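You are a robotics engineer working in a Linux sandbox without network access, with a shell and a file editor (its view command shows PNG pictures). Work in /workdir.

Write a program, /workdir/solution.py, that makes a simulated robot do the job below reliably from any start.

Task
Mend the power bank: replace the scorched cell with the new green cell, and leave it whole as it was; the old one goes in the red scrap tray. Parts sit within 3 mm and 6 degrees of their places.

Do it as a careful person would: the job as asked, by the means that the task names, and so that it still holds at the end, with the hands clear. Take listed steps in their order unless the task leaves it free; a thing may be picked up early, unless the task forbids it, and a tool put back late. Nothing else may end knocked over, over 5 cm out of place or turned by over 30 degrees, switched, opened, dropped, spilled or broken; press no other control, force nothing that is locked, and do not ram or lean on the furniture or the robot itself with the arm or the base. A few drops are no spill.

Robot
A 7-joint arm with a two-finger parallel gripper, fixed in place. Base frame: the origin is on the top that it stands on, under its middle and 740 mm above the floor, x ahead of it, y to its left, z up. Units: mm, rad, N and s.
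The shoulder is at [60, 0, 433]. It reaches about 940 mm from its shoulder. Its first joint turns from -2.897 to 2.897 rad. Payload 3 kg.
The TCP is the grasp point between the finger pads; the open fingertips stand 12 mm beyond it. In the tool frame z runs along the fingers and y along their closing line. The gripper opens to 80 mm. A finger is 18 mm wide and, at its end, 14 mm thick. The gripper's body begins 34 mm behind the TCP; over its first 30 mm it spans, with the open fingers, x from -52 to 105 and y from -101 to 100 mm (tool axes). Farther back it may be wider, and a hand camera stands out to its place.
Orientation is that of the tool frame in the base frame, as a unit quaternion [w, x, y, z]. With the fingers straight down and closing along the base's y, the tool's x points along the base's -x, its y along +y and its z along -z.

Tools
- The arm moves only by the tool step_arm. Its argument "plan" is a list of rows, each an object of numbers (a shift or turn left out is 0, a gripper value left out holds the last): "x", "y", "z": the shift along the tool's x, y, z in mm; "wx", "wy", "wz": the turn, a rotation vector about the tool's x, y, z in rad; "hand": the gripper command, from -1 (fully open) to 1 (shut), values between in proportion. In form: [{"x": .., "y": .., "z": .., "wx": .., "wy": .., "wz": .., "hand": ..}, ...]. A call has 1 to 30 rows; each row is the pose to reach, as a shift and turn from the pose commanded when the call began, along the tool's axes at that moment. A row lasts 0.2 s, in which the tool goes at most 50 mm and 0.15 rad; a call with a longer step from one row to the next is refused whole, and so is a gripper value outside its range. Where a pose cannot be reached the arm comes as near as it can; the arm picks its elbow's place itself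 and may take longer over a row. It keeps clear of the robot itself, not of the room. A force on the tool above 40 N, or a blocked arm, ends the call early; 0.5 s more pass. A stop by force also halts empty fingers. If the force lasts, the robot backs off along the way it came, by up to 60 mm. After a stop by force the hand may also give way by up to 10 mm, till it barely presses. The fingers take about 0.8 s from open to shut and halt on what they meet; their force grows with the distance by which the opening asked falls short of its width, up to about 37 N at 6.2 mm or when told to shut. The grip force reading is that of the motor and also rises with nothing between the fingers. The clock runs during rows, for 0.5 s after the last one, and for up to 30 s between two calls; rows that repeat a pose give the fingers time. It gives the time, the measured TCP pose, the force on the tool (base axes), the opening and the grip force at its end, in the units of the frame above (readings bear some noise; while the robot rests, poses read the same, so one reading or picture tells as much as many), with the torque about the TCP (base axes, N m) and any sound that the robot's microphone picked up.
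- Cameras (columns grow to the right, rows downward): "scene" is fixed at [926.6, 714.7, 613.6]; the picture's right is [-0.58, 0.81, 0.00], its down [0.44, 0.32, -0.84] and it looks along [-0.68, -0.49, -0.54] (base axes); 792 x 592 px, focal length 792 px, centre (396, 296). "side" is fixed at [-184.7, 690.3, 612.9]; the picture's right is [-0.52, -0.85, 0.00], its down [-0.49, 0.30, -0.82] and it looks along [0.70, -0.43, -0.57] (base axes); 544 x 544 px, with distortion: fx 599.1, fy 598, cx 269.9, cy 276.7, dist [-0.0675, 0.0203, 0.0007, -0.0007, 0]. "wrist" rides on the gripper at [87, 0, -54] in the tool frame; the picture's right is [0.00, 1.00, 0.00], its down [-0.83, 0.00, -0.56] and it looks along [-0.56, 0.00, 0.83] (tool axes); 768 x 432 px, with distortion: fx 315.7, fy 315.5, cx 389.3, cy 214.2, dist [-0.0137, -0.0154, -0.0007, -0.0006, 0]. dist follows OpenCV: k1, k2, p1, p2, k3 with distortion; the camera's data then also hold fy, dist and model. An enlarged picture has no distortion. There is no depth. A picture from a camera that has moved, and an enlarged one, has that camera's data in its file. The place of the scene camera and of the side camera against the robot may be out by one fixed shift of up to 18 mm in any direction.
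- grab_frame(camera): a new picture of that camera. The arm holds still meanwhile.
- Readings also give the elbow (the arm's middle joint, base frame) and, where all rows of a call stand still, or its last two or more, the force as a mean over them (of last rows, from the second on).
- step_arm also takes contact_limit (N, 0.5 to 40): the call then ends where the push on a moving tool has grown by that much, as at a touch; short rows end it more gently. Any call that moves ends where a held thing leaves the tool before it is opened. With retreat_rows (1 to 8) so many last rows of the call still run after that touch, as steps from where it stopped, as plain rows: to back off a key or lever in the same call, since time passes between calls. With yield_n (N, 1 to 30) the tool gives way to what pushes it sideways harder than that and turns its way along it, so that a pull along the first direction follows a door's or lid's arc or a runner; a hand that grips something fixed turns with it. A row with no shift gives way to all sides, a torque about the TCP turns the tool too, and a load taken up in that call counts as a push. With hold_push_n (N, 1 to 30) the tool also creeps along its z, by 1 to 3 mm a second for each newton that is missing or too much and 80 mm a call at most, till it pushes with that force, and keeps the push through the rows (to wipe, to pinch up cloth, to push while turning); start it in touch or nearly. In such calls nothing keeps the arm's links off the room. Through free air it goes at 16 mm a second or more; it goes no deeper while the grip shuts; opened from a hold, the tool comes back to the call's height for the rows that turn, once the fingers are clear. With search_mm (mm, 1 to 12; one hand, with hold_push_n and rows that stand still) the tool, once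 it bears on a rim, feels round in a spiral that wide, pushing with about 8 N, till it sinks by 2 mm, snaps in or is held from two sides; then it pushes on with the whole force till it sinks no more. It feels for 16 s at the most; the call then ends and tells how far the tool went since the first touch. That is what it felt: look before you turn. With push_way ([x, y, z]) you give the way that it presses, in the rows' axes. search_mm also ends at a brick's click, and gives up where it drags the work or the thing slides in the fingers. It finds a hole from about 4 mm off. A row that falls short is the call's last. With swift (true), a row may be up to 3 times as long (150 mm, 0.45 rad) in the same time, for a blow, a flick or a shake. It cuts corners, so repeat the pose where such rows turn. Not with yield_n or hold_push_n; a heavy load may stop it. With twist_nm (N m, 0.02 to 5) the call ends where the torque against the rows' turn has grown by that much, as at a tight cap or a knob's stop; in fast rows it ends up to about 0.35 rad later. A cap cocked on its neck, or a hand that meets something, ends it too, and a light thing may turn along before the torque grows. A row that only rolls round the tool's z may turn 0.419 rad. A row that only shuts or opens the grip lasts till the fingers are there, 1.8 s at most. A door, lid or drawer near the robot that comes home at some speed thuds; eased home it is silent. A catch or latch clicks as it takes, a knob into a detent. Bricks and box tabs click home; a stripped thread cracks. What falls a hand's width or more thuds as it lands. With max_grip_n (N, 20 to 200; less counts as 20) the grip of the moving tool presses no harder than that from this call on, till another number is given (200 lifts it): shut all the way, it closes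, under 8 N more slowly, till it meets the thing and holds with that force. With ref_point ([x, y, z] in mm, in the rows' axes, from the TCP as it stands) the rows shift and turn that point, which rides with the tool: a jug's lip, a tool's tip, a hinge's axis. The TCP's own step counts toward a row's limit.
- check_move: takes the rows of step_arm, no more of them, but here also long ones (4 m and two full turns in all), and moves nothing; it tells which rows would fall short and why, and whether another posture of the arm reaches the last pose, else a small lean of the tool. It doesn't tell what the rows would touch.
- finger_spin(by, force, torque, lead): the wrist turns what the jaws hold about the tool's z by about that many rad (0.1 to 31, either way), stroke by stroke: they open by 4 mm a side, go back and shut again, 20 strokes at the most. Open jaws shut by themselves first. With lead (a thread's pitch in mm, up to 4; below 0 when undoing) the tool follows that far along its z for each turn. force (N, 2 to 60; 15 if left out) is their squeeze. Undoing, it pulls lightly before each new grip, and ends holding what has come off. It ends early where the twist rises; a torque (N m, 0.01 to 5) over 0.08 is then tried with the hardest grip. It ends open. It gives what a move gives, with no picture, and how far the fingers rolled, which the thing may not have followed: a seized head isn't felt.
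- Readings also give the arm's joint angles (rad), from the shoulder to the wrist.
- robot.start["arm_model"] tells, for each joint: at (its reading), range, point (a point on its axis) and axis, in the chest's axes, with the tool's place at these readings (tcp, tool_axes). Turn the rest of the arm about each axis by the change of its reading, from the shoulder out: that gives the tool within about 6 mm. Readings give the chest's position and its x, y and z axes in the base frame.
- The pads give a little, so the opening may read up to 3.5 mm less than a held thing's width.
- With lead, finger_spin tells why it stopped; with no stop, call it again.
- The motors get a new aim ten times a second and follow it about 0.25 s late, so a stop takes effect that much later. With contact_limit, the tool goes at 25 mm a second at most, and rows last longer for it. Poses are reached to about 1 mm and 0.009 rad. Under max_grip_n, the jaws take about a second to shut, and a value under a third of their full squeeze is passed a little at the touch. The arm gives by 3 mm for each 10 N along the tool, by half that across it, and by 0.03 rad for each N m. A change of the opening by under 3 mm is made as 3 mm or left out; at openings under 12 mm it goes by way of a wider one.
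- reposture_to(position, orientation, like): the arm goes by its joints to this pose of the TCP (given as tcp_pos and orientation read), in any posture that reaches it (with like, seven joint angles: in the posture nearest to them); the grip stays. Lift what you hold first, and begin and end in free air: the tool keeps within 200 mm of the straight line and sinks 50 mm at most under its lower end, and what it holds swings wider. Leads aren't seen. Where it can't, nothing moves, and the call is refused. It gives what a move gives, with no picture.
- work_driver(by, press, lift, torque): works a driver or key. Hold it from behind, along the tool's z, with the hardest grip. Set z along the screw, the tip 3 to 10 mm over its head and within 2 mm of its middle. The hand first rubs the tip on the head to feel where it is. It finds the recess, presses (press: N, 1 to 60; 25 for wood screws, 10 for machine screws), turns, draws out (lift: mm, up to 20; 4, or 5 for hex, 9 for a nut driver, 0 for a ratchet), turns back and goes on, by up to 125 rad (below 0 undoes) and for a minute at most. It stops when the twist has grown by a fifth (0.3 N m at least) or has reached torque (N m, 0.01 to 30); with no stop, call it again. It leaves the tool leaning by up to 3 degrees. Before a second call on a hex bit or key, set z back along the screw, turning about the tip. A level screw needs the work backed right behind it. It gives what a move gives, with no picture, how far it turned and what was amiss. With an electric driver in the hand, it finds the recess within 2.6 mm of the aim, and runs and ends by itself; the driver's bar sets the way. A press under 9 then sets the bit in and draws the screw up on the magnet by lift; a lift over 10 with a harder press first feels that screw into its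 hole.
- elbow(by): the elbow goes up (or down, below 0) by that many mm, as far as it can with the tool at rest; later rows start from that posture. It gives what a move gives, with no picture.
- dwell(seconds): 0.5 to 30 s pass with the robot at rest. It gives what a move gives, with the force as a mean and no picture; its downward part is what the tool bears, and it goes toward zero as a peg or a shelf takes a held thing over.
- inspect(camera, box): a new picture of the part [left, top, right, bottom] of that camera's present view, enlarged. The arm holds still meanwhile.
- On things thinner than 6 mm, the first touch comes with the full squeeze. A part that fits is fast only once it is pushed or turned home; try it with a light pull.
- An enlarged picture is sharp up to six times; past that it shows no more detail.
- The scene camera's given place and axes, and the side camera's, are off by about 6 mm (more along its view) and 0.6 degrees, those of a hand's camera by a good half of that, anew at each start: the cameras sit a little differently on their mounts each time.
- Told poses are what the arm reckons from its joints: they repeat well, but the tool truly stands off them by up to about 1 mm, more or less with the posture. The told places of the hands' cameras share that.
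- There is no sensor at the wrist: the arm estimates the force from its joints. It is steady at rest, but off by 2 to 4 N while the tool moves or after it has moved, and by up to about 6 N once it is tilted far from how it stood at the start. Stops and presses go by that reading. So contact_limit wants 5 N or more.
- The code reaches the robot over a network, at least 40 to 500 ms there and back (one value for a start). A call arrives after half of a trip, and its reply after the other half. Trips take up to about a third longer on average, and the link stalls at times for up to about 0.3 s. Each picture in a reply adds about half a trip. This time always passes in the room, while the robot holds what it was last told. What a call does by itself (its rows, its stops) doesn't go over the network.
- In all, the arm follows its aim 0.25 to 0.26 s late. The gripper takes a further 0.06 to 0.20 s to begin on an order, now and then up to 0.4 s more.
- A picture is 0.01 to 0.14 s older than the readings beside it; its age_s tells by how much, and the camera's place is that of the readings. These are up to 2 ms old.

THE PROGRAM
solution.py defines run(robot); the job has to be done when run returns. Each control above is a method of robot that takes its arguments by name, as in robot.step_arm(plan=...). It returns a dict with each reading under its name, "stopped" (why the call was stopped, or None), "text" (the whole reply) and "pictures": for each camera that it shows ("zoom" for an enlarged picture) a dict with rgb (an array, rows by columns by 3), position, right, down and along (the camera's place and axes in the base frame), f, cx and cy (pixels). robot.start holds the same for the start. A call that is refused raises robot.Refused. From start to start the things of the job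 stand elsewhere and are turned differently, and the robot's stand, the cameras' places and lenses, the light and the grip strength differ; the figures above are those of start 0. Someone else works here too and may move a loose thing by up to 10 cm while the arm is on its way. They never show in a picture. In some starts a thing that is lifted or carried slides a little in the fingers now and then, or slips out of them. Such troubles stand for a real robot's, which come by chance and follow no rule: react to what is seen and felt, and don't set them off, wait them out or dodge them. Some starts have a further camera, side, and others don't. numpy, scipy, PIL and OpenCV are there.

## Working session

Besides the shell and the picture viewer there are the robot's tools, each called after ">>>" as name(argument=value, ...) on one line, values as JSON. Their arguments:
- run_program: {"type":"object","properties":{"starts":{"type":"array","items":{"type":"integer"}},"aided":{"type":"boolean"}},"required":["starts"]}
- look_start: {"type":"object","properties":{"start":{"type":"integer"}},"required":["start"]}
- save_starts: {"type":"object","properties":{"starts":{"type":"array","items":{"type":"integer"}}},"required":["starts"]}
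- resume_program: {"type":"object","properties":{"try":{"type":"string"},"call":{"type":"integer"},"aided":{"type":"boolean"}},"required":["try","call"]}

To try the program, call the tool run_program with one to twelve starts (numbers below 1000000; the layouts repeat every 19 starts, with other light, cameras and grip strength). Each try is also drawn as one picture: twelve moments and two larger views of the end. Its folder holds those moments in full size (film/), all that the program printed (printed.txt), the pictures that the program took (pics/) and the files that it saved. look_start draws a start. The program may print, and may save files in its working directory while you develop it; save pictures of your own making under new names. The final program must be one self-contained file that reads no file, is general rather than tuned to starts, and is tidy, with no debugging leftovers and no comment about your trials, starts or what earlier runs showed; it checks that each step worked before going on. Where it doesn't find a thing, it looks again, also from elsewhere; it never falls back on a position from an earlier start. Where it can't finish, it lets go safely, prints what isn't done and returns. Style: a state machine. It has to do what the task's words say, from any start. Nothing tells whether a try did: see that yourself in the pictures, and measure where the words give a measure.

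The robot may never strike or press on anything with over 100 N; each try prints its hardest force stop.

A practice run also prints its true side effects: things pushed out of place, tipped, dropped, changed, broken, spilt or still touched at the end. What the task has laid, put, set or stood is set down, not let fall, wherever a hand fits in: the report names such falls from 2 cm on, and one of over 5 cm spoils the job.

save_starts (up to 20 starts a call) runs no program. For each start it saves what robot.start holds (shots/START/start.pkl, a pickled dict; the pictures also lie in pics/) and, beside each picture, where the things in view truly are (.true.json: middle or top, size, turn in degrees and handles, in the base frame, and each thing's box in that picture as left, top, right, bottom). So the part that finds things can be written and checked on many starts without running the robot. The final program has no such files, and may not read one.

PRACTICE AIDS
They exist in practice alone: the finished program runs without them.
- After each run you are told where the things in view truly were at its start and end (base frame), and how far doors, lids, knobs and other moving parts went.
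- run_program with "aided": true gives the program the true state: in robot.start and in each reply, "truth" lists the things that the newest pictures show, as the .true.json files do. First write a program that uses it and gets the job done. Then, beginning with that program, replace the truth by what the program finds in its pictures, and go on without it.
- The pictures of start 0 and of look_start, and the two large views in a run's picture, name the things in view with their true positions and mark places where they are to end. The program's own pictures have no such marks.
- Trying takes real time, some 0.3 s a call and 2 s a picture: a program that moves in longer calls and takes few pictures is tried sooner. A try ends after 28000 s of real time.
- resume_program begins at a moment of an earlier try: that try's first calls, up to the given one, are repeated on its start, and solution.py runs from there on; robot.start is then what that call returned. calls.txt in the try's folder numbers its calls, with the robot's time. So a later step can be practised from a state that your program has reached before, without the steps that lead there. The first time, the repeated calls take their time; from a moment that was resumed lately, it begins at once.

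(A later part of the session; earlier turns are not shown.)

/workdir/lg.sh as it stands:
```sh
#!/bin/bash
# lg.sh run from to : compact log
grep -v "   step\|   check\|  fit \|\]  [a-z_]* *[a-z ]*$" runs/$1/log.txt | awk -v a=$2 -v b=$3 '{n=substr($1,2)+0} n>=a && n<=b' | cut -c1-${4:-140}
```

```bash
cd /workdir && ./lg.sh 066_start6013 0 2000 150 | tail -150
```

```text
[0] SURVEY
[5] CALIBRATE
[26]   cal [-1.35 -0.17  1.69 -6.95  2.2   5.47] [474.03 278.76  -0.84] -0.03232317184995087 [0.97 1.01 1.1 ]
[26] TAKE_STOCK
[29] REMOVE_LID
[32]   found lid [0.18, 0.07, 63.0, 0.0, 0.0, -0.02]
[34]   grip [  0.     0.   -10.     0.     3.14   0.  ] [58.6 74.   0.   0. ]
[42]   hold [ 0.4  -1.49 -9.66] [-0.21 -0.15  0.09]
[45]   hold [ 0.49 -1.32 -9.66] [-0.41 -0.14  0.08]
[46]   home [ 0.36 -0.55 62.7   0.   -0.    0.  ]
[49]   hold [-0.05 -1.23 -9.72] [-0.43 -0.08  0.09]
[49]   carry -> True [168.0, 24.0, 33.1, 0.0, 0.0, 0.0]
[56] READ_BAY
[60] REMOVE_STRAP
[62]   grip [0.   0.   3.6  0.   3.14 0.  ] [47. 60.  0.  0.]
[70]   hold [ 0.18 -1.34  4.01] [-0.29  0.96 -0.05]
[73]   hold [ 0.02 -1.2   3.84] [-0.34  0.79 -0.08]
[74]   home [30.5  -0.29 59.94  0.    0.01  0.  ]
[77]   hold [0.85 0.08 3.93] [-0.52  0.51 -0.45]
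[77]   carry -> True [0.0, 72.0, 21.7, 0.0, 0.0, 90.0]
[84] SCRAP_OLD_CELL
[87]   found scrap tray [-234.9, 7.09, 6.0, 0.0, 0.0, 93.35]
[89]   grip [-4.    3.48  8.62 -0.    3.08 -0.6 ] [17.  22.5  1.5  0. ]
[103]   hold [-3.27 -1.04 10.81] [ 0.   -0.02  0.27]
[103]   offset [ 0.   -1.34  1.4 ] side 15.55
[107]   hold [-3.05  0.32 10.82] [ 0.   -0.1   0.05]
[107]   carry -> True [-234.9, 7.09, 19.2, 0.0, 0.0, 93.35]
[114] SCRAP_OLD_CELL
[117]   found scrap tray [-235.04, 7.18, 6.0, 0.0, 0.0, 93.37]
[117]   tray_is_filled -> True
[117] INSERT_NEW_CELL
[120]   found new cell [-101.67, 39.81, 15.22, 0.0, 0.0, 92.17]
[122]   grip [20.    0.    8.    0.    3.14  0.  ] [17. 26.  4.  0.]
[135]   hold [19.84  0.16 10.99] [ 0.   -0.43 -0.25]
[138]   hold [19.21 -1.27 10.78] [ 0.   -0.13  0.03]
[138]   carry -> True [-132.0, 84.0, 15.22, 0.0, 0.0, 0.0]
[144] SETBACK the new cell has to be gripped anew
[145] INSERT_NEW_CELL
[148]   found new cell [-131.66, 83.9, 15.22, 0.0, 0.0, -0.06]
[150]   grip [-4.    0.    7.    0.    3.14  0.  ] [17. 32.  0.  0.]
[160]   hold [-4.71 -0.99  9.68] [ 0.    0.02 -0.03]
[162] SETBACK the new cell has left the fingers
[163] INSERT_NEW_CELL
[170]   found new cell [2.94, 80.4, 15.22, 0.0, 0.0, 9.04]
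[172]   grip [ 0.    0.    8.   -2.22  2.22  0.  ] [64. 74.  4.  0.]
[182]   hold [-1.02  0.53 11.08] [ 0.   -0.5  90.78]
[185]   hold [-0.45  0.42 10.75] [ 0.   -0.38 90.71]
[185]   carry -> True [-108.0, 84.0, 15.22, 0.0, 0.0, 0.0]
[191] SETBACK the new cell has to be gripped anew
[192] INSERT_NEW_CELL
[195]   found new cell [-107.04, 83.6, 15.22, 0.0, 0.0, 0.67]
[197]   grip [-4.    0.    7.    0.    3.14  0.  ] [17. 32.  0.  0.]
[205] SETBACK the new cell has left the fingers
[206] INSERT_NEW_CELL
[209]   found new cell [-108.1, 85.62, 15.22, 0.0, 0.0, -0.05]
[211]   grip [-4.    0.    7.    0.    3.14  0.  ] [17. 32.  0.  0.]
[224]   hold [-4.72 -1.3   9.59] [0.   0.17 0.22]
[227]   hold [-4.65 -1.    9.84] [-0.    0.22  0.31]
[227]   carry -> True [16.0, 15.55, 44.4, -22.0, 0.0, 0.0]
[233] INSERT_NEW_CELL
[236]   found new cell [16.1, 14.91, 44.4, 0.0, 0.0, -0.04]
[239]   cells_match -> True
[239] FIT_STRAP
[246]   found strap [-13.16, 103.89, 4.72, 179.98, -0.72, 121.24]
[248]   grip [ -7.01   0.   -14.33  -0.11  -0.     3.14] [47.  56.   9.7  0. ]
[258]   hold [-8.04  0.78 15.19] [179.84  -2.02   0.03]
[261]   hold [-7.54  0.12 14.85] [179.75  -1.69  -0.1 ]
[261]   carry -> True [-12.0, 84.0, 6.0, 180.0, 0.0, 90.0]
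[267] SETBACK the strap has to be gripped anew
[268] FIT_STRAP
[275]   found strap [-11.78, 84.27, 4.57, 179.93, 0.1, 89.84]
[275] SETBACK there is no way to grip the strap
[279]   found lid [168.35, 23.79, 33.1, 0.0, 0.0, -0.07]
[286]   found strap [-11.87, 84.31, 4.98, -179.93, -0.26, 89.96]
[289]   found scrap tray [-234.89, 6.89, 6.0, 0.0, 0.0, 93.39]
[289] FIT_STRAP
[296]   found strap [-11.78, 84.92, 4.94, -178.72, -2.73, 88.98]
[296] SETBACK there is no way to grip the strap
[300]   found lid [168.36, 23.69, 33.1, 0.0, 0.0, -0.05]
[307]   found strap [-11.99, 84.32, 5.09, 179.93, -0.06, 89.94]
[310]   found scrap tray [-234.8, 7.2, 6.0, 0.0, 0.0, 93.36]
[310] FIT_STRAP
[317]   found strap [-11.81, 84.59, 4.45, -179.24, -0.09, 90.25]
[317] SETBACK there is no way to grip the strap
[321]   found lid [168.44, 23.91, 33.1, 0.0, 0.0, -0.05]
[328]   found strap [-11.97, 84.2, 5.25, -179.52, 0.02, 90.06]
[331]   found scrap tray [-234.78, 7.15, 6.0, 0.0, 0.0, 93.37]
[331] FIT_STRAP
[338]   found strap [-11.79, 84.46, 4.5, -179.54, -0.1, 90.11]
[338] SETBACK there is no way to grip the strap
[342]   found lid [168.39, 23.92, 33.1, 0.0, 0.0, -0.04]
[349]   found strap [-11.93, 84.37, 5.05, -179.46, -0.2, 90.07]
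[352]   found scrap tray [-234.77, 7.1, 6.0, 0.0, 0.0, 93.38]
[352] FIT_STRAP
[359]   found strap [-11.69, 84.36, 4.66, -179.22, 0.02, 90.23]
[359] SETBACK there is no way to grip the strap
[363]   found lid [168.28, 23.69, 33.1, 0.0, 0.0, -0.06]
[370]   found strap [-12.09, 84.34, 5.16, -179.39, -0.12, 90.16]
[373]   found scrap tray [-234.93, 6.99, 6.0, 0.0, 0.0, 93.37]
[373] FIT_STRAP
[380]   found strap [-11.77, 84.39, 4.67, -179.37, -0.08, 90.18]
[380] SETBACK there is no way to grip the strap
[384]   found lid [168.29, 24.03, 33.1, 0.0, 0.0, -0.08]
[391]   found strap [-11.8, 84.33, 4.73, -179.96, -0.19, 89.93]
[394]   found scrap tray [-234.93, 6.79, 6.0, 0.0, 0.0, 93.36]
[394] FIT_STRAP
[401]   found strap [-11.76, 84.49, 4.69, -179.58, -0.44, 90.11]
[401] SETBACK there is no way to grip the strap
[405]   found lid [168.26, 23.86, 33.1, 0.0, 0.0, -0.07]
[412]   found strap [-12.16, 84.36, 4.92, -179.85, -0.11, 90.0]
[415]   found scrap tray [-234.78, 7.05, 6.0, 0.0, 0.0, 93.35]
[415] FIT_STRAP
[422]   found strap [-11.82, 85.04, 4.25, -178.73, -7.46, 90.12]
[422] SETBACK there is no way to grip the strap
[426]   found lid [168.38, 23.72, 33.1, 0.0, 0.0, -0.03]
[433]   found strap [-12.0, 84.54, 4.76, 179.9, 0.0, 89.87]
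[436]   found scrap tray [-234.8, 7.05, 6.0, 0.0, 0.0, 93.38]
[436] FIT_STRAP
[443]   found strap [-12.0, 84.4, 4.77, -179.71, -0.3, 90.05]
[443] SETBACK there is no way to grip the strap
[447]   found lid [168.22, 23.53, 33.1, 0.0, 0.0, -0.06]
[454]   found strap [-11.82, 84.42, 4.76, 179.93, -0.5, 89.92]
[457]   found scrap tray [-234.72, 7.14, 6.0, 0.0, 0.0, 93.38]
[457] FIT_STRAP
[464]   found strap [-11.81, 84.43, 4.64, -179.46, -0.16, 90.12]
[464] SETBACK there is no way to grip the strap
[468]   found lid [168.38, 23.75, 33.1, 0.0, 0.0, -0.04]
[475]   found strap [-11.96, 84.22, 5.03, 179.93, -0.05, 89.9]
[478]   found scrap tray [-234.87, 6.9, 6.0, 0.0, 0.0, 93.36]
[478] FIT_STRAP
[485]   found strap [-11.87, 84.36, 4.71, -179.59, -0.25, 90.13]
[485] SETBACK there is no way to grip the strap
[489]   found lid [168.36, 23.77, 33.1, 0.0, 0.0, -0.05]
[496]   found strap [-11.95, 84.54, 4.41, -179.98, -0.14, 89.9]
[499]   found scrap tray [-234.77, 6.95, 6.0, 0.0, 0.0, 93.37]
[499] FIT_STRAP
[506]   found strap [-11.63, 85.3, 4.35, -179.4, -12.11, 89.96]
[506] SETBACK there is no way to grip the strap
[510]   found lid [168.17, 23.67, 33.1, 0.0, 0.0, -0.06]
[517]   found strap [-11.95, 84.32, 5.05, -179.77, 0.1, 89.97]
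[520]   found scrap tray [-234.82, 6.61, 6.0, 0.0, 0.0, 93.35]
[520] FIT_STRAP
[527]   found strap [-11.99, 84.32, 4.89, -179.5, -0.25, 90.12]
[527] SETBACK there is no way to grip the strap
[531]   found lid [168.31, 23.8, 33.1, 0.0, 0.0, -0.05]
[538]   found strap [-11.93, 84.31, 4.74, -179.94, -0.05, 89.94]
[541]   found scrap tray [-234.82, 7.08, 6.0, 0.0, 0.0, 93.36]
```

```bash
cd /workdir && ./st.sh 066_start6013 239 280 190; ls runs/066_start6013 runs/066_start6013/pics | head -80; cat src/b_shapes.py
```

```text
[239]   fit green [239] [15.8, 15.05, 44.45, 0.0, 0.23, 0.05] sup 0.85
[239]   fit green [239] [16.09, -15.96, 43.91, 0.0, -0.0, -0.0] sup 0.90
[239]   cells_match -> True
[239] FIT_STRAP
[239]  find strap
[239]  study strap
[241]    step 5  t 295.1 [511.3, 351.6, 69.8] F [0.9, -1.2, 2.3] T [-0.25, -0.23, -0.13] w 22.0  Q [0.59, 0.892, 0.0, 1.672, 0.314, 1.031, 0.365] E [307.2, 165.9, 567.1] S 0.00
[242]   fit orange [242] [-0.5, 71.67, 21.7, 0.0, 0.0, 89.45] sup 0.00
[245]    step 16  t 299.8 [472.5, 365.4, 80.7] F [2.4, -0.6, 0.4] T [-0.11, 0.27, -0.02] w 22.0  Q [0.644, 0.696, 0.073, 2.079, -0.293, 0.454, -0.607] E [269.1, 164.9, 622.8] S 0.00
[246]   fit orange [243, 246] [-13.14, 103.77, 11.0, 0.06, -1.92, 121.24] sup 0.86
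[246]   fit orange [243, 246] [-16.98, 111.2, 3.54, -5.34, 85.76, 115.63] sup 0.47
[246]   fit orange [243, 246] [-12.85, 101.51, 10.14, -0.05, -42.84, 121.21] sup 0.78
[246]   fit orange [243, 246] [-13.16, 103.89, 4.72, -179.98, 0.72, -58.76] sup 0.89
[246]   fit orange [243, 246] [-13.46, 103.54, 11.04, -0.09, -1.94, 121.18] sup 0.85
[246]   fit orange [243, 246] [-13.63, 103.4, 11.09, -0.4, -2.16, 121.06] sup 0.86
[246]   fit orange [243, 246] [-3.96, 72.41, 22.99, 2.26, -0.66, 89.71] sup 0.00
[246]   found strap [-13.16, 103.89, 4.72, 179.98, -0.72, 121.24]
[246]  take strap
[246]  approach strap
[248]    step 6  t 303.9 [462.0, 377.9, 64.3] F [1.2, -1.9, 0.7] T [-0.11, 0.09, -0.04] w 22.0  Q [0.564, 0.742, 0.155, 2.086, -0.473, 0.365, -0.993] E [285.1, 157.1, 611.0] S 0.00
[248]   grip [ -7.01   0.   -14.33  -0.11  -0.     3.14] [47.  56.   9.7  0. ]
[248]  confirm strap
[249]   fit orange [249, 243, 246] [-13.35, 103.61, 5.11, -179.84, -0.71, 121.26] sup 0.92
[249]  grasp strap
[250]    step 1  t 305.7 [462.1, 377.9, 64.4] F [1.1, -1.8, 0.6] T [-0.11, 0.08, -0.04] w 56.0  Q [0.564, 0.742, 0.155, 2.086, -0.473, 0.365, -0.993] E [285.1, 157.1, 611.0] S 0.00
[251]    step 2  t 306.8 [463.0, 377.1, 38.0] F [0.7, -0.7, 1.2] T [0.05, -0.15, -0.08] w 56.0  Q [0.579, 0.812, 0.131, 2.047, -0.49, 0.33, -0.977] E [293.1, 165.1, 590.9] S 0.00
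[252]    step 7 {'contact_limit': 7} t 308.9 [463.5, 376.1, 19.7] F [0.5, 0.1, 3.4] T [-0.18, -0.07, -0.01] w 56.0  Q [0.592, 0.86, 0.115, 2.021, -0.501, 0.307, -0.97] E [298.1, 171.0, 576.9
[253]    step 2  t 309.9 [463.4, 376.0, 19.7] F [0.8, -0.1, 3.5] T [-0.15, -0.03, -0.01] w 56.0  Q [0.592, 0.86, 0.115, 2.021, -0.501, 0.305, -0.97] E [298.1, 171.0, 576.9] S 0.00
[254]    step 1  t 311.7 [463.4, 376.0, 19.9] F [0.8, -0.4, 3.0] T [-0.12, -0.05, 0.02] w 47.0  Q [0.59, 0.859, 0.115, 2.021, -0.501, 0.305, -0.97] E [298.1, 171.0, 576.9] S 0.00
[255]    step 2  t 312.8 [463.4, 376.0, 19.9] F [0.8, -0.2, 3.0] T [-0.14, -0.05, 0.03] w 47.0  Q [0.59, 0.859, 0.115, 2.021, -0.501, 0.305, -0.97] E [298.1, 171.0, 576.9] S 0.00
[256]    step 8  t 315.1 [463.1, 375.9, 32.2] F [2.5, 0.1, 0.3] T [-0.09, 0.22, 0.04] w 47.0  Q [0.581, 0.827, 0.126, 2.042, -0.496, 0.319, -0.974] E [295.1, 167.0, 587.1] S 0.00
[257]    step 3  t 316.4 [462.9, 375.5, 58.6] F [1.2, -0.9, 0.3] T [-0.2, 0.04, 0.16] w 47.0  Q [0.559, 0.756, 0.152, 2.08, -0.483, 0.354, -0.988] E [288.0, 156.9, 607.1] S 0.00
[257]  measure_hold
[258]   fit orange [258] [-15.57, 102.44, 43.82, -179.85, 1.26, 121.28] sup 0.91
[258]   hold [-8.04  0.78 15.19] [179.84  -2.02   0.03]
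[258]  park
[258]  carry
[260]    step 7  t 319.8 [463.1, 355.1, 57.8] F [-0.1, -0.1, 1.3] T [-0.19, 0.01, 0.05] w 47.0  Q [0.62, 0.73, 0.077, 2.138, -0.267, 0.307, -0.635] E [278.1, 163.1, 614.2] S 0.00
[260]  measure_hold
[261]   fit orange [261] [-11.05, 83.34, 43.54, -179.83, 0.33, 89.97] sup 0.87
[261]   hold [-7.54  0.12 14.85] [179.75  -1.69  -0.1 ]
[261]   carry -> True [-12.0, 84.0, 6.0, 180.0, 0.0, 90.0]
[261]  set_down
[262]    step 2  t 321.3 [462.2, 355.4, 57.7] F [0.9, -0.6, 0.7] T [-0.2, 0.17, 0.01] w 47.0  Q [0.618, 0.728, 0.079, 2.145, -0.269, 0.293, -0.635] E [278.1, 163.1, 614.2] S 0.00
[263]    step 7 {'contact_limit': 7} t 323.4 [461.8, 356.0, 26.4] F [1.7, 0.3, 3.0] T [-0.35, 0.06, 0.02] w 47.0  Q [0.634, 0.815, 0.059, 2.098, -0.279, 0.251, -0.623] E [287.9, 174.0, 590.1
[264]    step 10 {'contact_limit': 5} t 325.4 [462.2, 355.7, 19.8] F [2.7, 0.6, 4.4] T [-0.41, 0.15, 0.09] w 47.0 ["stopped in row 7: the force on the tool changed by as much as was asked; t
[265]    step 1  t 326.3 [462.2, 355.7, 19.8] F [2.7, 0.4, 4.2] T [-0.39, 0.15, 0.09] w 47.0  Q [0.635, 0.834, 0.058, 2.086, -0.281, 0.244, -0.621] E [290.1, 175.1, 584.1] S 0.00
[266]    step 1  t 327.5 [462.2, 355.7, 19.8] F [2.4, 0.7, 3.9] T [-0.41, 0.12, 0.09] w 61.0  Q [0.635, 0.834, 0.058, 2.086, -0.281, 0.244, -0.621] E [290.1, 175.1, 584.1] S 0.00
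[267]    step 3  t 328.8 [461.8, 356.8, 65.2] F [1.2, -0.9, 1.5] T [-0.04, -0.02, -0.03] w 61.0  Q [0.611, 0.71, 0.087, 2.15, -0.272, 0.305, -0.632] E [276.0, 160.0, 619.0] S 0.00
[267] SETBACK the strap has to be gripped anew
[267]  back_off
[268]    step 2  t 329.9 [461.7, 357.1, 81.7] F [1.5, 0.1, -0.1] T [-0.19, 0.04, 0.06] w 61.0  Q [0.602, 0.667, 0.099, 2.169, -0.267, 0.332, -0.635] E [269.9, 153.8, 631.1] S 0.00
[268]  unwind
[268] FIT_STRAP
[268]  find strap
[268]  study strap
[270]    step 3  t 331.4 [460.9, 386.7, 61.4] F [1.2, -1.0, 1.5] T [-0.1, 0.12, -0.09] w 61.0  Q [0.782, 0.78, 0.01, 1.948, -0.316, 0.62, -0.497] E [259.0, 199.3, 600.0] S 0.00
[271]   fit orange [271] [-11.88, 83.96, 5.3, -179.74, 0.2, 90.05] sup 0.92
[274]    step 10  t 334.9 [474.5, 371.2, 65.5] F [1.5, -0.1, 0.7] T [-0.32, 0.1, 0.0] w 61.0  Q [0.756, 0.747, -0.024, 2.028, 0.077, 0.469, 0.15] E [261.0, 187.1, 609.0] S 0.00
[275]   fit orange [272, 275] [-11.78, 84.28, 11.04, 0.17, 0.26, 89.93] sup 0.74
[275]   fit orange [272, 275] [-11.4, 93.3, 4.2, 1.04, 78.18, 90.99] sup 0.46
[275]   fit orange [272, 275] [-11.75, 82.62, 8.01, -0.61, -51.36, 90.22] sup 0.72
[275]   fit orange [272, 275] [-11.78, 84.27, 4.57, -179.93, -0.1, -90.16] sup 0.72
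[275]   fit orange [272, 275] [-11.24, 84.57, 12.62, 5.72, 1.9, 89.8] sup 0.74
[275]   fit orange [272, 275] [-11.8, 84.3, 10.98, -0.11, 0.21, 89.83] sup 0.74
[275]   fit orange [272, 275] [-11.4, 83.87, 11.95, 3.61, -0.38, 91.27] sup 0.78
[275]   fit orange [272, 275] [-28.31, 86.61, 25.36, 10.23, 68.24, 101.27] sup 0.12
[275]   fit orange [272, 275] [-22.11, 78.63, 19.21, -10.05, -65.62, 97.85] sup 0.19
[275]   fit orange [272, 275] [-22.08, 85.82, 2.29, -176.22, 8.87, -91.01] sup 0.40
[275]   fit orange [272, 275] [-14.19, 81.87, 16.81, 20.66, -7.68, 94.62] sup 0.38
[275]   fit orange [272, 275] [-19.34, 82.71, 15.28, -18.78, -1.92, 83.85] sup 0.41
[275]   fit orange [272, 275] [6.6, 85.17, 7.92, 3.76, -6.9, 90.88] sup 0.39
[275]   fit orange [272, 275] [8.37, 93.13, 7.34, -3.4, 68.27, 86.1] sup 0.24
[275]   fit orange [272, 275] [10.01, 77.82, 18.71, 13.63, -75.31, 78.69] sup 0.15
[275]   fit orange [272, 275] [6.23, 85.95, 1.67, 174.38, 8.44, -89.09] sup 0.36
[275]   fit orange [272, 275] [6.36, 85.32, 7.87, 15.32, -4.08, 95.01] sup 0.35
[275]   fit orange [272, 275] [3.76, 84.31, 10.78, -13.83, -1.08, 84.54] sup 0.34
[275]   fit orange [272, 275] [-11.77, 84.28, 4.56, 179.92, 0.09, 89.84] sup 0.72
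[275]   found strap [-11.78, 84.27, 4.57, 179.93, 0.1, 89.84]
[275]  take strap
[275]  approach strap
[275] SETBACK there is no way to grip the strap
[275]  back_off
[276]    step 2  t 339.1 [476.1, 371.7, 82.6] F [0.7, 0.0, 1.3] T [-0.1, 0.1, -0.13] w 61.0  Q [0.757, 0.705, -0.026, 2.042, 0.073, 0.497, 0.152] E [256.0, 181.9, 620.0] S 0.00
[276]  unwind
[276]  look_round
[276]  find lid
[276]  study lid
[278]    step 6  t 341.1 [648.5, 306.9, 135.3] F [1.3, -0.9, 1.6] T [-0.33, 0.11, -0.06] w 61.0  Q [0.55, 0.894, -0.086, 1.456, 0.072, 1.045, -0.073] E [318.2, 149.0, 566.9] S 0.00
[279]   fit white [279] [168.35, 23.79, 33.33, 0.35, -0.14, -0.07] sup 1.00
[279]   found lid [168.35, 23.79, 33.1, 0.0, 0.0, -0.07]
[279]  find strap
[279]  study strap
runs/066_start6013:
calls.txt
film
film.png
fits.pkl
log.txt
pics
printed.txt
solution.py

runs/066_start6013/pics:
000_scene.json
000_scene.png
000_side.json
000_side.png
000_wrist.json
000_wrist.png
001_scene.json
001_scene.png
004_zoom.json
004_zoom.png
005_zoom.json
005_zoom.png
009_zoom.json
009_zoom.png
013_zoom.json
013_zoom.png
016_zoom.json
016_zoom.png
020_zoom.json
020_zoom.png
023_zoom.json
023_zoom.png
027_zoom.json
027_zoom.png
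030_zoom.json
030_zoom.png
034_zoom.json
034_zoom.png
038_zoom.json
038_zoom.png
042_zoom.json
042_zoom.png
050_zoom.json
050_zoom.png
054_zoom.json
054_zoom.png
055_zoom.json
055_zoom.png
059_zoom.json
059_zoom.png
067_zoom.json
067_zoom.png
071_zoom.json
071_zoom.png
072_zoom.json
072_zoom.png
075_zoom.json
075_zoom.png
084_zoom.json
084_zoom.png
087_zoom.json
087_zoom.png
088_zoom.json
088_zoom.png
092_zoom.json
092_zoom.png
101_zoom.json
101_zoom.png
104_zoom.json
104_zoom.png
108_zoom.json
108_zoom.png
124_zoom.json
124_zoom.png
129_zoom.json
129_zoom.png
130_zoom.json
130_zoom.png
140_zoom.json


# --------------------------------------------------------------------- shapes

class Solid:
    """A convex piece of a thing, and the colour by which its outline shows.

    A `faint` one shows only against the thing's other pieces.
    """

    def __init__(self, points, colour=None, faint=False):
        self.points = np.array(points, float)
        self.colour = colour
        self.faint = faint
        self.faces = np.unique(ConvexHull(self.points).equations.round(4), axis=0)

    def hides(self, eye, points):
        """Which sight lines from the eye to the points pass through it."""
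        start = self.faces[:, :3] @ eye + self.faces[:, 3] + 0.25
        slope = (points - eye) @ self.faces[:, :3].T
        with np.errstate(divide="ignore", invalid="ignore"):
            cross = -start / slope
        enter = np.where(slope < 0, cross, 0).max(1)
        leave = np.where(slope >= 0, cross, 1).min(1)
        return enter < np.minimum(leave, 1)


def ring(length, width, radius, z, steps=6):
    """Points round a level rectangle with rounded corners."""
    points = []
    for k, (sx, sy) in enumerate([(1, 1), (-1, 1), (-1, -1), (1, -1)]):
        for a in (k + np.linspace(0, 1, steps)) * np.pi / 2:
            points.append([sx * (length / 2 - radius) + radius * np.cos(a),
                           sy * (width / 2 - radius) + radius * np.sin(a), z])
    return points


def block(length, width, bottom, top, radius, bevel=0.0):
    """Points of a block with rounded corners and a rounded upper edge."""
    points = ring(length, width, radius, bottom)
    for a in np.linspace(0, np.pi / 2, 5 if bevel else 1):
        inset = bevel * (1 - np.cos(a))
        points += ring(length - 2 * inset, width - 2 * inset, max(radius - inset, 0.05),
                       top - bevel * (1 - np.sin(a)))
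    return points


def peg(radius, bottom, top):
    """Points of a cylinder along z."""
    return [point for z in (bottom, top) for point in ring(2 * radius, 2 * radius, radius, z, 9)]


def rod(x0, x1, radius):
    """Points of a cylinder along x."""
    return [[x, radius * np.cos(a), radius * np.sin(a)]
            for x in (x0, x1) for a in np.arange(32) * np.pi / 16]


def cell_shape(colour):
    return [Solid(rod(-21.5, 31.8, 9.15), colour),
            Solid(rod(-31.1, -21.5, 9.22) + rod(-32, -31.1, 8.35), "red"),
            Solid(rod(31.8, 32.6, 9.1), "not " + colour, faint=True)]


class Part:
    """A movable thing: its shape, how it may lie and be gripped, and where it was last seen."""

    def __init__(self, name, shape, grips=(), toppled=(), home=None):
        self.name = name
        self.shape = shape
        self.grips = sorted(grips, key=lambda grip: grip.cost)
        self.postures = [Pose(), *toppled]
        self.home = home                # its place in the bank frame
        self.grip = None                # the one that is known to serve there
        self.width = 0.0                # between the fingers
        self.points = np.concatenate([solid.points for solid in shape])
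        self.low, self.high = self.points.min(0), self.points.max(0)
        self.middle = (self.low + self.high) / 2
        self.pose = None
        self.views = []                 # the pictures that the pose was taken from

    def resting(self, pose, level):
        """The pose shifted up or down till the part stands on the level."""
        return pose + UP * (level - (pose @ self.points)[:, 2].min())


# The lid and the strap have their origin in the middle of their top, a cell in
# its middle with the red plus end toward -x, the tray in the middle of its foot.
LID_DEPTH = 27.1
LID = [Solid(block(114, 59.1, -LID_DEPTH, 0, 3.9, 2.2), "white")]
STRAP = [Solid(block(15.7, 47.7, -6, 0, 1.8, 0.5), "orange"), Solid(peg(5.2, -15.7, -6), "orange"),
         Solid(peg(2.4, -15.7, -15.6), "not orange", faint=True)]       # plate, socket and hole
TRAY = [Solid(ring(115.3, 70.5, 8.6, 24.3) + ring(112, 67, 5, 0), "red")]
SCRAP = [Solid(rod(-21.5, 32.6, 9.15), "not red")]     # a cell as it shows in the tray
MAT = 6.0                               # top of the blue board, in the bank frame
LID_HOME = Pose([0, 0, 63.0])
LID_UNDERSIDE = Pose([0, 0, -LID_DEPTH]) @ turn(y=np.pi)
STRAP_HOME = Pose([31.3, 0, 60.5])
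SEATS = [Pose([16.0, side * 15.55, 44.4]) for side in (1, -1)]
VISE = [Solid(block(159.3, 89.5, MAT, 20.5, 5.6), "not blue"), Solid(block(146, 40, 21, 35, 1))]
CLOSED_BANK = VISE + [Solid(LID_HOME @ LID[0].points, "white"), Solid(block(115, 60, 21, 35.5, 3))]
OPEN_BANK = VISE + [Solid(block(116, 61, 21, 42, 3)),
                    Solid(Pose([16, 0, 0]) @ block(68, 55, 42, 55, 1))]
```

```bash
cd /workdir && cat dev.py mock.py; cat src/d_arm.py
```

```text
import pickle,sys,glob,json
from scipy.optimize import least_squares
exec(''.join(open(f).read() for f in sorted(glob.glob('/workdir/src/[a-y]_*.py'))))
np.set_printoptions(suppress=True,precision=3,linewidth=160)
EYE=Eye(); EYE.gain=np.array([.9136,1,1.105]); EYE.error=Pose.of([-1.008,2.18,-2.19,.0001,.0068,-.0058])
def load(f,eye=EYE):
    r=pickle.load(open(f,'rb')); d=dict(list(r['pictures'].values())[0])
    if 'dist' in d:
        K=np.array([[d['f'],0,d['cx']],[0,d['fy'],d['cy']],[0,0,1]]);K2=K.copy();K2[1,1]=d['f']
        d['rgb']=cv2.undistort(d['rgb'],K,np.array(d['dist']),None,K2)
    p=Picture(d,eye); p.ext=r.get('ext'); return p
def draw(p,shape,pose,im=None,sc=1):
    if im is None: im=cv2.resize(np.clip(p.raw,0,255).astype(np.uint8)[:,:,::-1],None,fx=sc,fy=sc,interpolation=cv2.INTER_CUBIC).copy()
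    for e in find_edges(p,shape,pose,1.5):
        uv=p.project(pose@e.points); err=((uv-e.pixels)*e.normals).sum(1)/e.scale
        for u,f,er in zip(uv,e.found,err):
            cv2.circle(im,tuple(int(round((x+.5)*sc-.5)) for x in u),1,(0,255,0) if f and abs(er)<.3 else (0,255,255) if f and abs(er)<.6 else (255,0,255),-1)
    return im
def sheet(ims,cols,out='/workdir/tmp/m.png',sc=1):
    ims=[cv2.resize(i,None,fx=sc,fy=sc,interpolation=cv2.INTER_AREA) for i in ims]
    H=max(i.shape[0] for i in ims);W=max(i.shape[1] for i in ims);rows=-(-len(ims)//cols)
    a=np.zeros((H*rows,W*cols,3),np.uint8)
    for k,i in enumerate(ims): a[k//cols*H:k//cols*H+i.shape[0],k%cols*W:k%cols*W+i.shape[1]]=i if i.ndim==3 else i[...,None]
    cv2.imwrite(out,a)
def shapefit(pics,make,par,pose,freedom,it=4,reach=(3,2,1,1)):
    """fit shape parameters + pose"""
    par=np.array(par,float); p0=par.copy(); free=np.flatnonzero(freedom)
    for w in reach:
        sh=make(par); E=[e for p in pics for e in find_edges(p,sh,pose,w)]
        # attach each edge point to its solid's support function
        def res(v):
            six=np.zeros(6); six[free]=v[:len(free)]; P=pose@Pose.of(six); s=make(v[len(free):]); out=[]
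            for e,k in zip(E,K):
                uv=e.picture.project(P@s[k].points)
                out.append((((uv@e.normals.T).max(0)-(e.pixels*e.normals).sum(1))/e.scale)[e.found])
            return np.r_[np.concatenate(out),(v[len(free):]-p0)*.05]
        K=[sh.index(s) for p in pics for s,_,_ in outline(p,sh,pose)]
        s=least_squares(res,np.r_[np.zeros(len(free)),par],loss='cauchy',f_scale=w/5,diff_step=None,x_scale='jac',max_nfev=15)
        six=np.zeros(6); six[free]=s.x[:len(free)]; pose=pose@Pose.of(six); par=s.x[len(free):]
    return par,pose,np.median(np.abs(s.fun))
def runpic(run,n,err=None,gain=None):
    d=(glob.glob(f'/workdir/runs/{run}/')+glob.glob(f'/workdir/runs/{run}*/'))[0]
    fits,screens=pickle.load(open(d+'fits.pkl','rb'))
    eye=Eye(); eye.error=Pose.of(fits[-1][5]); eye.gain=fits[-1][6]
    f=sorted(glob.glob(d+'pics/*_zoom.png'),key=lambda f:int(f.split('/')[-1].split('_')[0]))[sorted(screens).index(n)-len(screens)]; data=json.load(open(f[:-4]+'.json')); data['rgb']=cv2.imread(f)[:,:,::-1]
    scr=[(Solid(p),Pose.of(q)) for p,q in screens[n]]
    p=Picture(data,eye,scr); p.n=n; p.fits=[f for f in fits if f[0][0]==n]; return p
def showfits(run,ns,cols=3,sc=.66):
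    ims=[]
    for n in ns:
        p=runpic(run,n); p.screens=p.screens[:2]
        if p.fits:
            f=max(p.fits,key=lambda f:f[4]); im=draw(p,[Solid(*a) for a in f[1]],Pose.of(f[2]))
        else: im=np.clip(p.raw,0,255).astype(np.uint8)[:,:,::-1].copy()
        cv2.putText(im,str(n),(5,25),0,.9,(0,255,255),2); ims.append(im)
    sheet(ims,cols,sc=sc)
exec(open('/workdir/dev.py').read())
import re
class FakeRobot:
    class Refused(Exception): pass
    def __init__(s): s.start=pickle.load(open(sorted(glob.glob('/workdir/shots/*/start.pkl'))[0],'rb'))
    def check_move(s,plan): return {'text':'ok'}
def mock(run):
    j=Job(FakeRobot())
    cal=[l for l in open(f'/workdir/runs/{run}/log.txt') if ' cal ' in l][-1]
    v=[float(x) for x in re.findall(r'-?\d+\.?\d*(?:e-?\d+)?',cal.split('cal')[1])]
    j.board=j.bank=flat(*v[6:9],np.radians(v[9]))
    j.old.home=j.new.home=SEATS[0]; j.old.pose=j.bank@SEATS[0]
    j.tray.pose=j.board@flat(-185,85,6); j.lid.pose=j.board@flat(168,24,33); j.new.pose=j.board@flat(-200,-70,15.2)
    return j
def eul(p,*a): return Pose(p,Rotation.from_euler('xyz',a,degrees=True).as_matrix())
def six(j,p):
    p=j.board.inverse@p; return np.r_[p.p,np.degrees(Rotation.from_matrix(p.R).as_euler('xyz'))].round(1)


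# ------------------------------------------------------------------------ arm

SHOULDER = np.array([60.0, 0.0, 433.0])
UPPER_ARM, FOREARM, WRIST_OFFSET = 327.0, 393.0, 88.0
WRIST = Pose([0, 0, -210])              # in the tool frame
FINGERTIP = 12.0                        # beyond the TCP
WIDE_OPEN = 80.0


class Setback(Exception):
    """A step went wrong; the program looks again and tries anew."""


class Missing(Setback):
    """A search of the whole bench was in vain."""


class Obstructed(Setback):
    """Something is in the way; it may have been moved there."""


def heading(pose):
    """The level direction in which the hand camera looks."""
    return np.arctan2(-pose.R[1, 0], -pose.R[0, 0])


def polar(pose):
    """Distance and bearing from the shoulder, and the last joint's rough turn."""
    x, y, _ = pose.p - SHOULDER
    bearing = np.arctan2(y, x)
    return np.array([np.hypot(x, y), bearing, wrap(heading(pose) - bearing - np.pi / 4)])


def strain(tool):
    """0 for a pose that the arm reaches with its elbow up, and more the less it does."""
    wrist = tool @ WRIST
    radius, bearing, twist = polar(wrist)
    outward, sideways, up = turn(z=-bearing) @ tool.R[:, 2]
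    pitch = np.arctan2(outward, -up)
    out = radius - WRIST_OFFSET * np.cos(pitch)
    down = SHOULDER[2] - wrist.p[2] + WRIST_OFFSET * np.sin(pitch)
    reach = np.hypot(out, down)
    corner = np.arccos(min((FOREARM ** 2 + reach ** 2 - UPPER_ARM ** 2) / (2 * FOREARM * reach), 1))
    fold = pitch + corner - np.arctan2(out, down) + 0.6 * abs(sideways)
    return (10 * max(fold - 0.34, 0) + max(270 - radius, radius - 720, 0) / 25
            + 3 * max(abs(twist) + 1.2 * np.arccos(min(-up, 1)) - 2.6, 0))


def leg(start, end, stride, swing):
    """Poses from start to end, round the shoulder and within the wrist's range."""
    a, b = polar(start), polar(end)
    spin = (b - a)[1:].sum()
    tilt = (Pose(R=start.R).inverse @ turn(z=-spin) @ Pose(R=end.R)).six[3:]
    length = np.linalg.norm([b[0] - a[0], (b[1] - a[1]) * max(a[0], b[0]), end.p[2] - start.p[2]])
    count = int(np.ceil(max(length / stride, (abs(spin) + np.linalg.norm(tilt)) / swing, 1)))
    poses = []
    for t in np.arange(1, count + 1) / count:
        radius, bearing, _ = a + t * (b - a)
        xy = SHOULDER[:2] + radius * np.array([np.cos(bearing), np.sin(bearing)])
        R = turn(z=t * spin).R @ start.R @ turn(*(t * tilt)).R
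        poses.append(Pose([*xy, start.p[2] + t * (end.p[2] - start.p[2])], R))
    return poses


def finger_points(opening, side):
    """Points on one finger, in the tool frame."""
    return np.array([[x, side * (opening / 2 + t * (14 + 0.4 * max(-z, 0))), z]
                     for z in (FINGERTIP, 5, -2, -10, -18, -26, -34)
                     for x in (-9, 0, 9) for t in (0, 0.5, 1)])


def both_fingers(opening):
    return np.r_[finger_points(opening, 1), finger_points(opening, -1)]


HAND_BODY = np.array(
    [[x, y, -34] for x in np.linspace(-52, 80, 8) for y in np.linspace(-102, 102, 23)]
    + [[105, y, -58] for y in np.linspace(-102, 102, 11)]
    + [[x, y, z] for x in (-52, 25, 105) for y in (-102, 0, 102) for z in (-70, -105)]
    + [[80 * np.cos(a), 80 * np.sin(a), z] for a in np.arange(8) * np.pi / 4 for z in (-170, -260)])


class Arm:
    """Moves the arm to absolute poses, and takes the hand camera's pictures."""

    def __init__(self, robot):
        self.robot = robot
        self.reading = robot.start
        self.aim = self.pose            # the commanded pose, which rows start from
        self.opening = float(robot.start["grip_width"])
        self.eye = Eye()
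        self.lens = Picture(robot.start["pictures"]["wrist"], self.eye)
        self.mount = self.pose.inverse @ self.lens.told
        self.offset = np.zeros(3)       # the true grasp point, in the tool frame
        self.load = None                # the part in the fingers
        self.hold = None                # its pose in the tool frame
        self.snapped = False            # whether a catch was last heard to close

    @property
    def pose(self):
        quaternion = np.roll(self.reading["orientation"], -1)
        return Pose(self.reading["tcp_pos"], Rotation.from_quat(quaternion).as_matrix())

    @property
    def width(self):
        return float(self.reading["grip_width"])

    def rows(self, poses):
        """The plan for the poses. Its turns run on smoothly past a half turn."""
        back, last, plan = self.aim.inverse, np.zeros(3), []
        for pose in poses:
            six = (back @ pose).six
            if np.linalg.norm(six[3:] - last) > np.pi:
                six[3:] -= 2 * np.pi * unit(six[3:])
            last = six[3:]
            plan.append(dict(zip(("x", "y", "z", "wx", "wy", "wz"), map(float, six))))
        return plan

    def send(self, plan, **options):
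        self.reading = self.robot.step_arm(plan=plan, **options)
        for line in self.reading["text"].splitlines():
            if line.startswith("heard"):
                for sound in re.findall(r"snap|pop", line):
                    self.snapped = sound == "snap"

    def step(self, poses, **options):
        """Run one call of rows. Tells whether it ended at a touch."""
        self.send(self.rows(poses), **options)
        stopped, pose = self.reading["stopped"], self.pose
        short = "out of reach" in self.reading["text"]
        miss = (poses[-1].inverse @ pose).six
        off = max(np.linalg.norm(miss[:3]), 100 * np.linalg.norm(miss[3:]))
        if stopped or short:
            self.aim = pose
        elif off > 1.5:
            self.aim = poses[-1] if options else pose
        else:
            self.aim = poses[-1] @ Pose.of(0.3 * miss)
        if self.load and abs(self.width - self.load.width) > 6:
            part, self.load = self.load, None
            part.pose, part.views = pose @ self.hold, []
            raise Setback(f"the {part.name} has left the fingers")
        if stopped and "contact_limit" not in options:
            raise Setback(f"the arm was stopped: {stopped}")
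        if short and off > 3:
            raise Setback("a pose is out of reach")
        return bool(stopped)

    def follow(self, *waypoints):
        """Go through free air, more gently with a load."""
        stride, swing = (25, 0.1) if self.load else (42, 0.14)
        poses = [self.aim]
        for waypoint in waypoints:
            poses += leg(poses[-1], waypoint, stride, swing) + [waypoint]
        for first in range(1, len(poses), 21):
            self.step(poses[first:first + 21])

    def can_follow(self, waypoints):
        poses = [self.aim]
        for waypoint in waypoints:
            poses += leg(poses[-1], waypoint, 150, 0.6)
        try:
            reply = self.robot.check_move(plan=self.rows(poses[1:]))
        except self.robot.Refused:
            return False
        return "short" not in reply["text"]

    def reposture(self, pose):
        """Go to the pose by the joints, ending with the elbow up and the forearm unturned."""
        quaternion = np.roll(Rotation.from_matrix(pose.R).as_quat(), 1)
        joints = [float(polar(pose)[1]), 0.3, 0.0, 2.1, 0.0, 0.8, -0.8]
        self.reading = self.robot.reposture_to(
            position=pose.p.tolist(), orientation=quaternion.tolist(), like=joints)
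        self.aim = self.pose

    def feel(self, shift, force, stride=1.5):
        """Move straight by the shift till a touch. Tells whether there was one."""
        count = int(min(np.ceil(np.linalg.norm(shift) / stride), 30))
        poses = [self.aim + np.multiply(shift, k / count) for k in range(1, count + 1)]
        return self.step(poses, contact_limit=force)

    def settle(self, goal, tolerance):
        """Go to a nearby pose, and correct what the readings show to be off."""
        self.follow(goal)
        for _ in range(6):
            miss = goal.p - self.pose.p
            if (np.abs(miss @ goal.R) <= tolerance).all():
                return
            self.step([self.aim + miss * 0.5])

    def jaws(self, opening):
        if abs(opening - self.opening) > 0.1:
            self.send([{"hand": float(1 - 2 * opening / WIDE_OPEN)}])
            self.opening = opening

    def release(self, opening):
        part, self.load = self.load, None
        part.pose, part.views = self.pose @ self.hold, []
        self.jaws(opening)

    def look(self, points=None):
        """A picture of the hand camera, enlarged round the points if given."""
        size = self.lens.size
        low, high = np.zeros(2), size
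        if points is not None:
            pixels = self.lens.project(points, self.pose @ self.mount @ self.eye.error)
            low, high = np.clip(pixels.min(0), 0, size), np.clip(pixels.max(0), 0, size)
        half = size * np.clip(((high - low + 12) / size).max(), 1 / 5, 1) / 2
        middle = np.clip((low + high) / 2, half, size - half)
        box = [int(round(edge)) for edge in (*(middle - half), *(middle + half))]
        data = self.robot.inspect(camera="wrist", box=box)["pictures"]["zoom"]
        hand = self.pose @ Pose(self.offset)
        screens = [(Solid(finger_points(self.width + 1, side)), hand) for side in (1, -1)]
        if self.load:
            screens += [(solid, self.pose @ self.hold) for solid in self.load.shape]
        return Picture(data, self.eye, screens)

    def vantage(self, target, distance, yaw, pitch):
        """The tool pose from which the hand camera looks straight at the target."""
        tool = turn(z=yaw) @ HAND_DOWN @ turn(y=pitch)
        camera = tool @ self.mount
        return tool + (target - distance * camera.R[:, 2] - camera.p)
```

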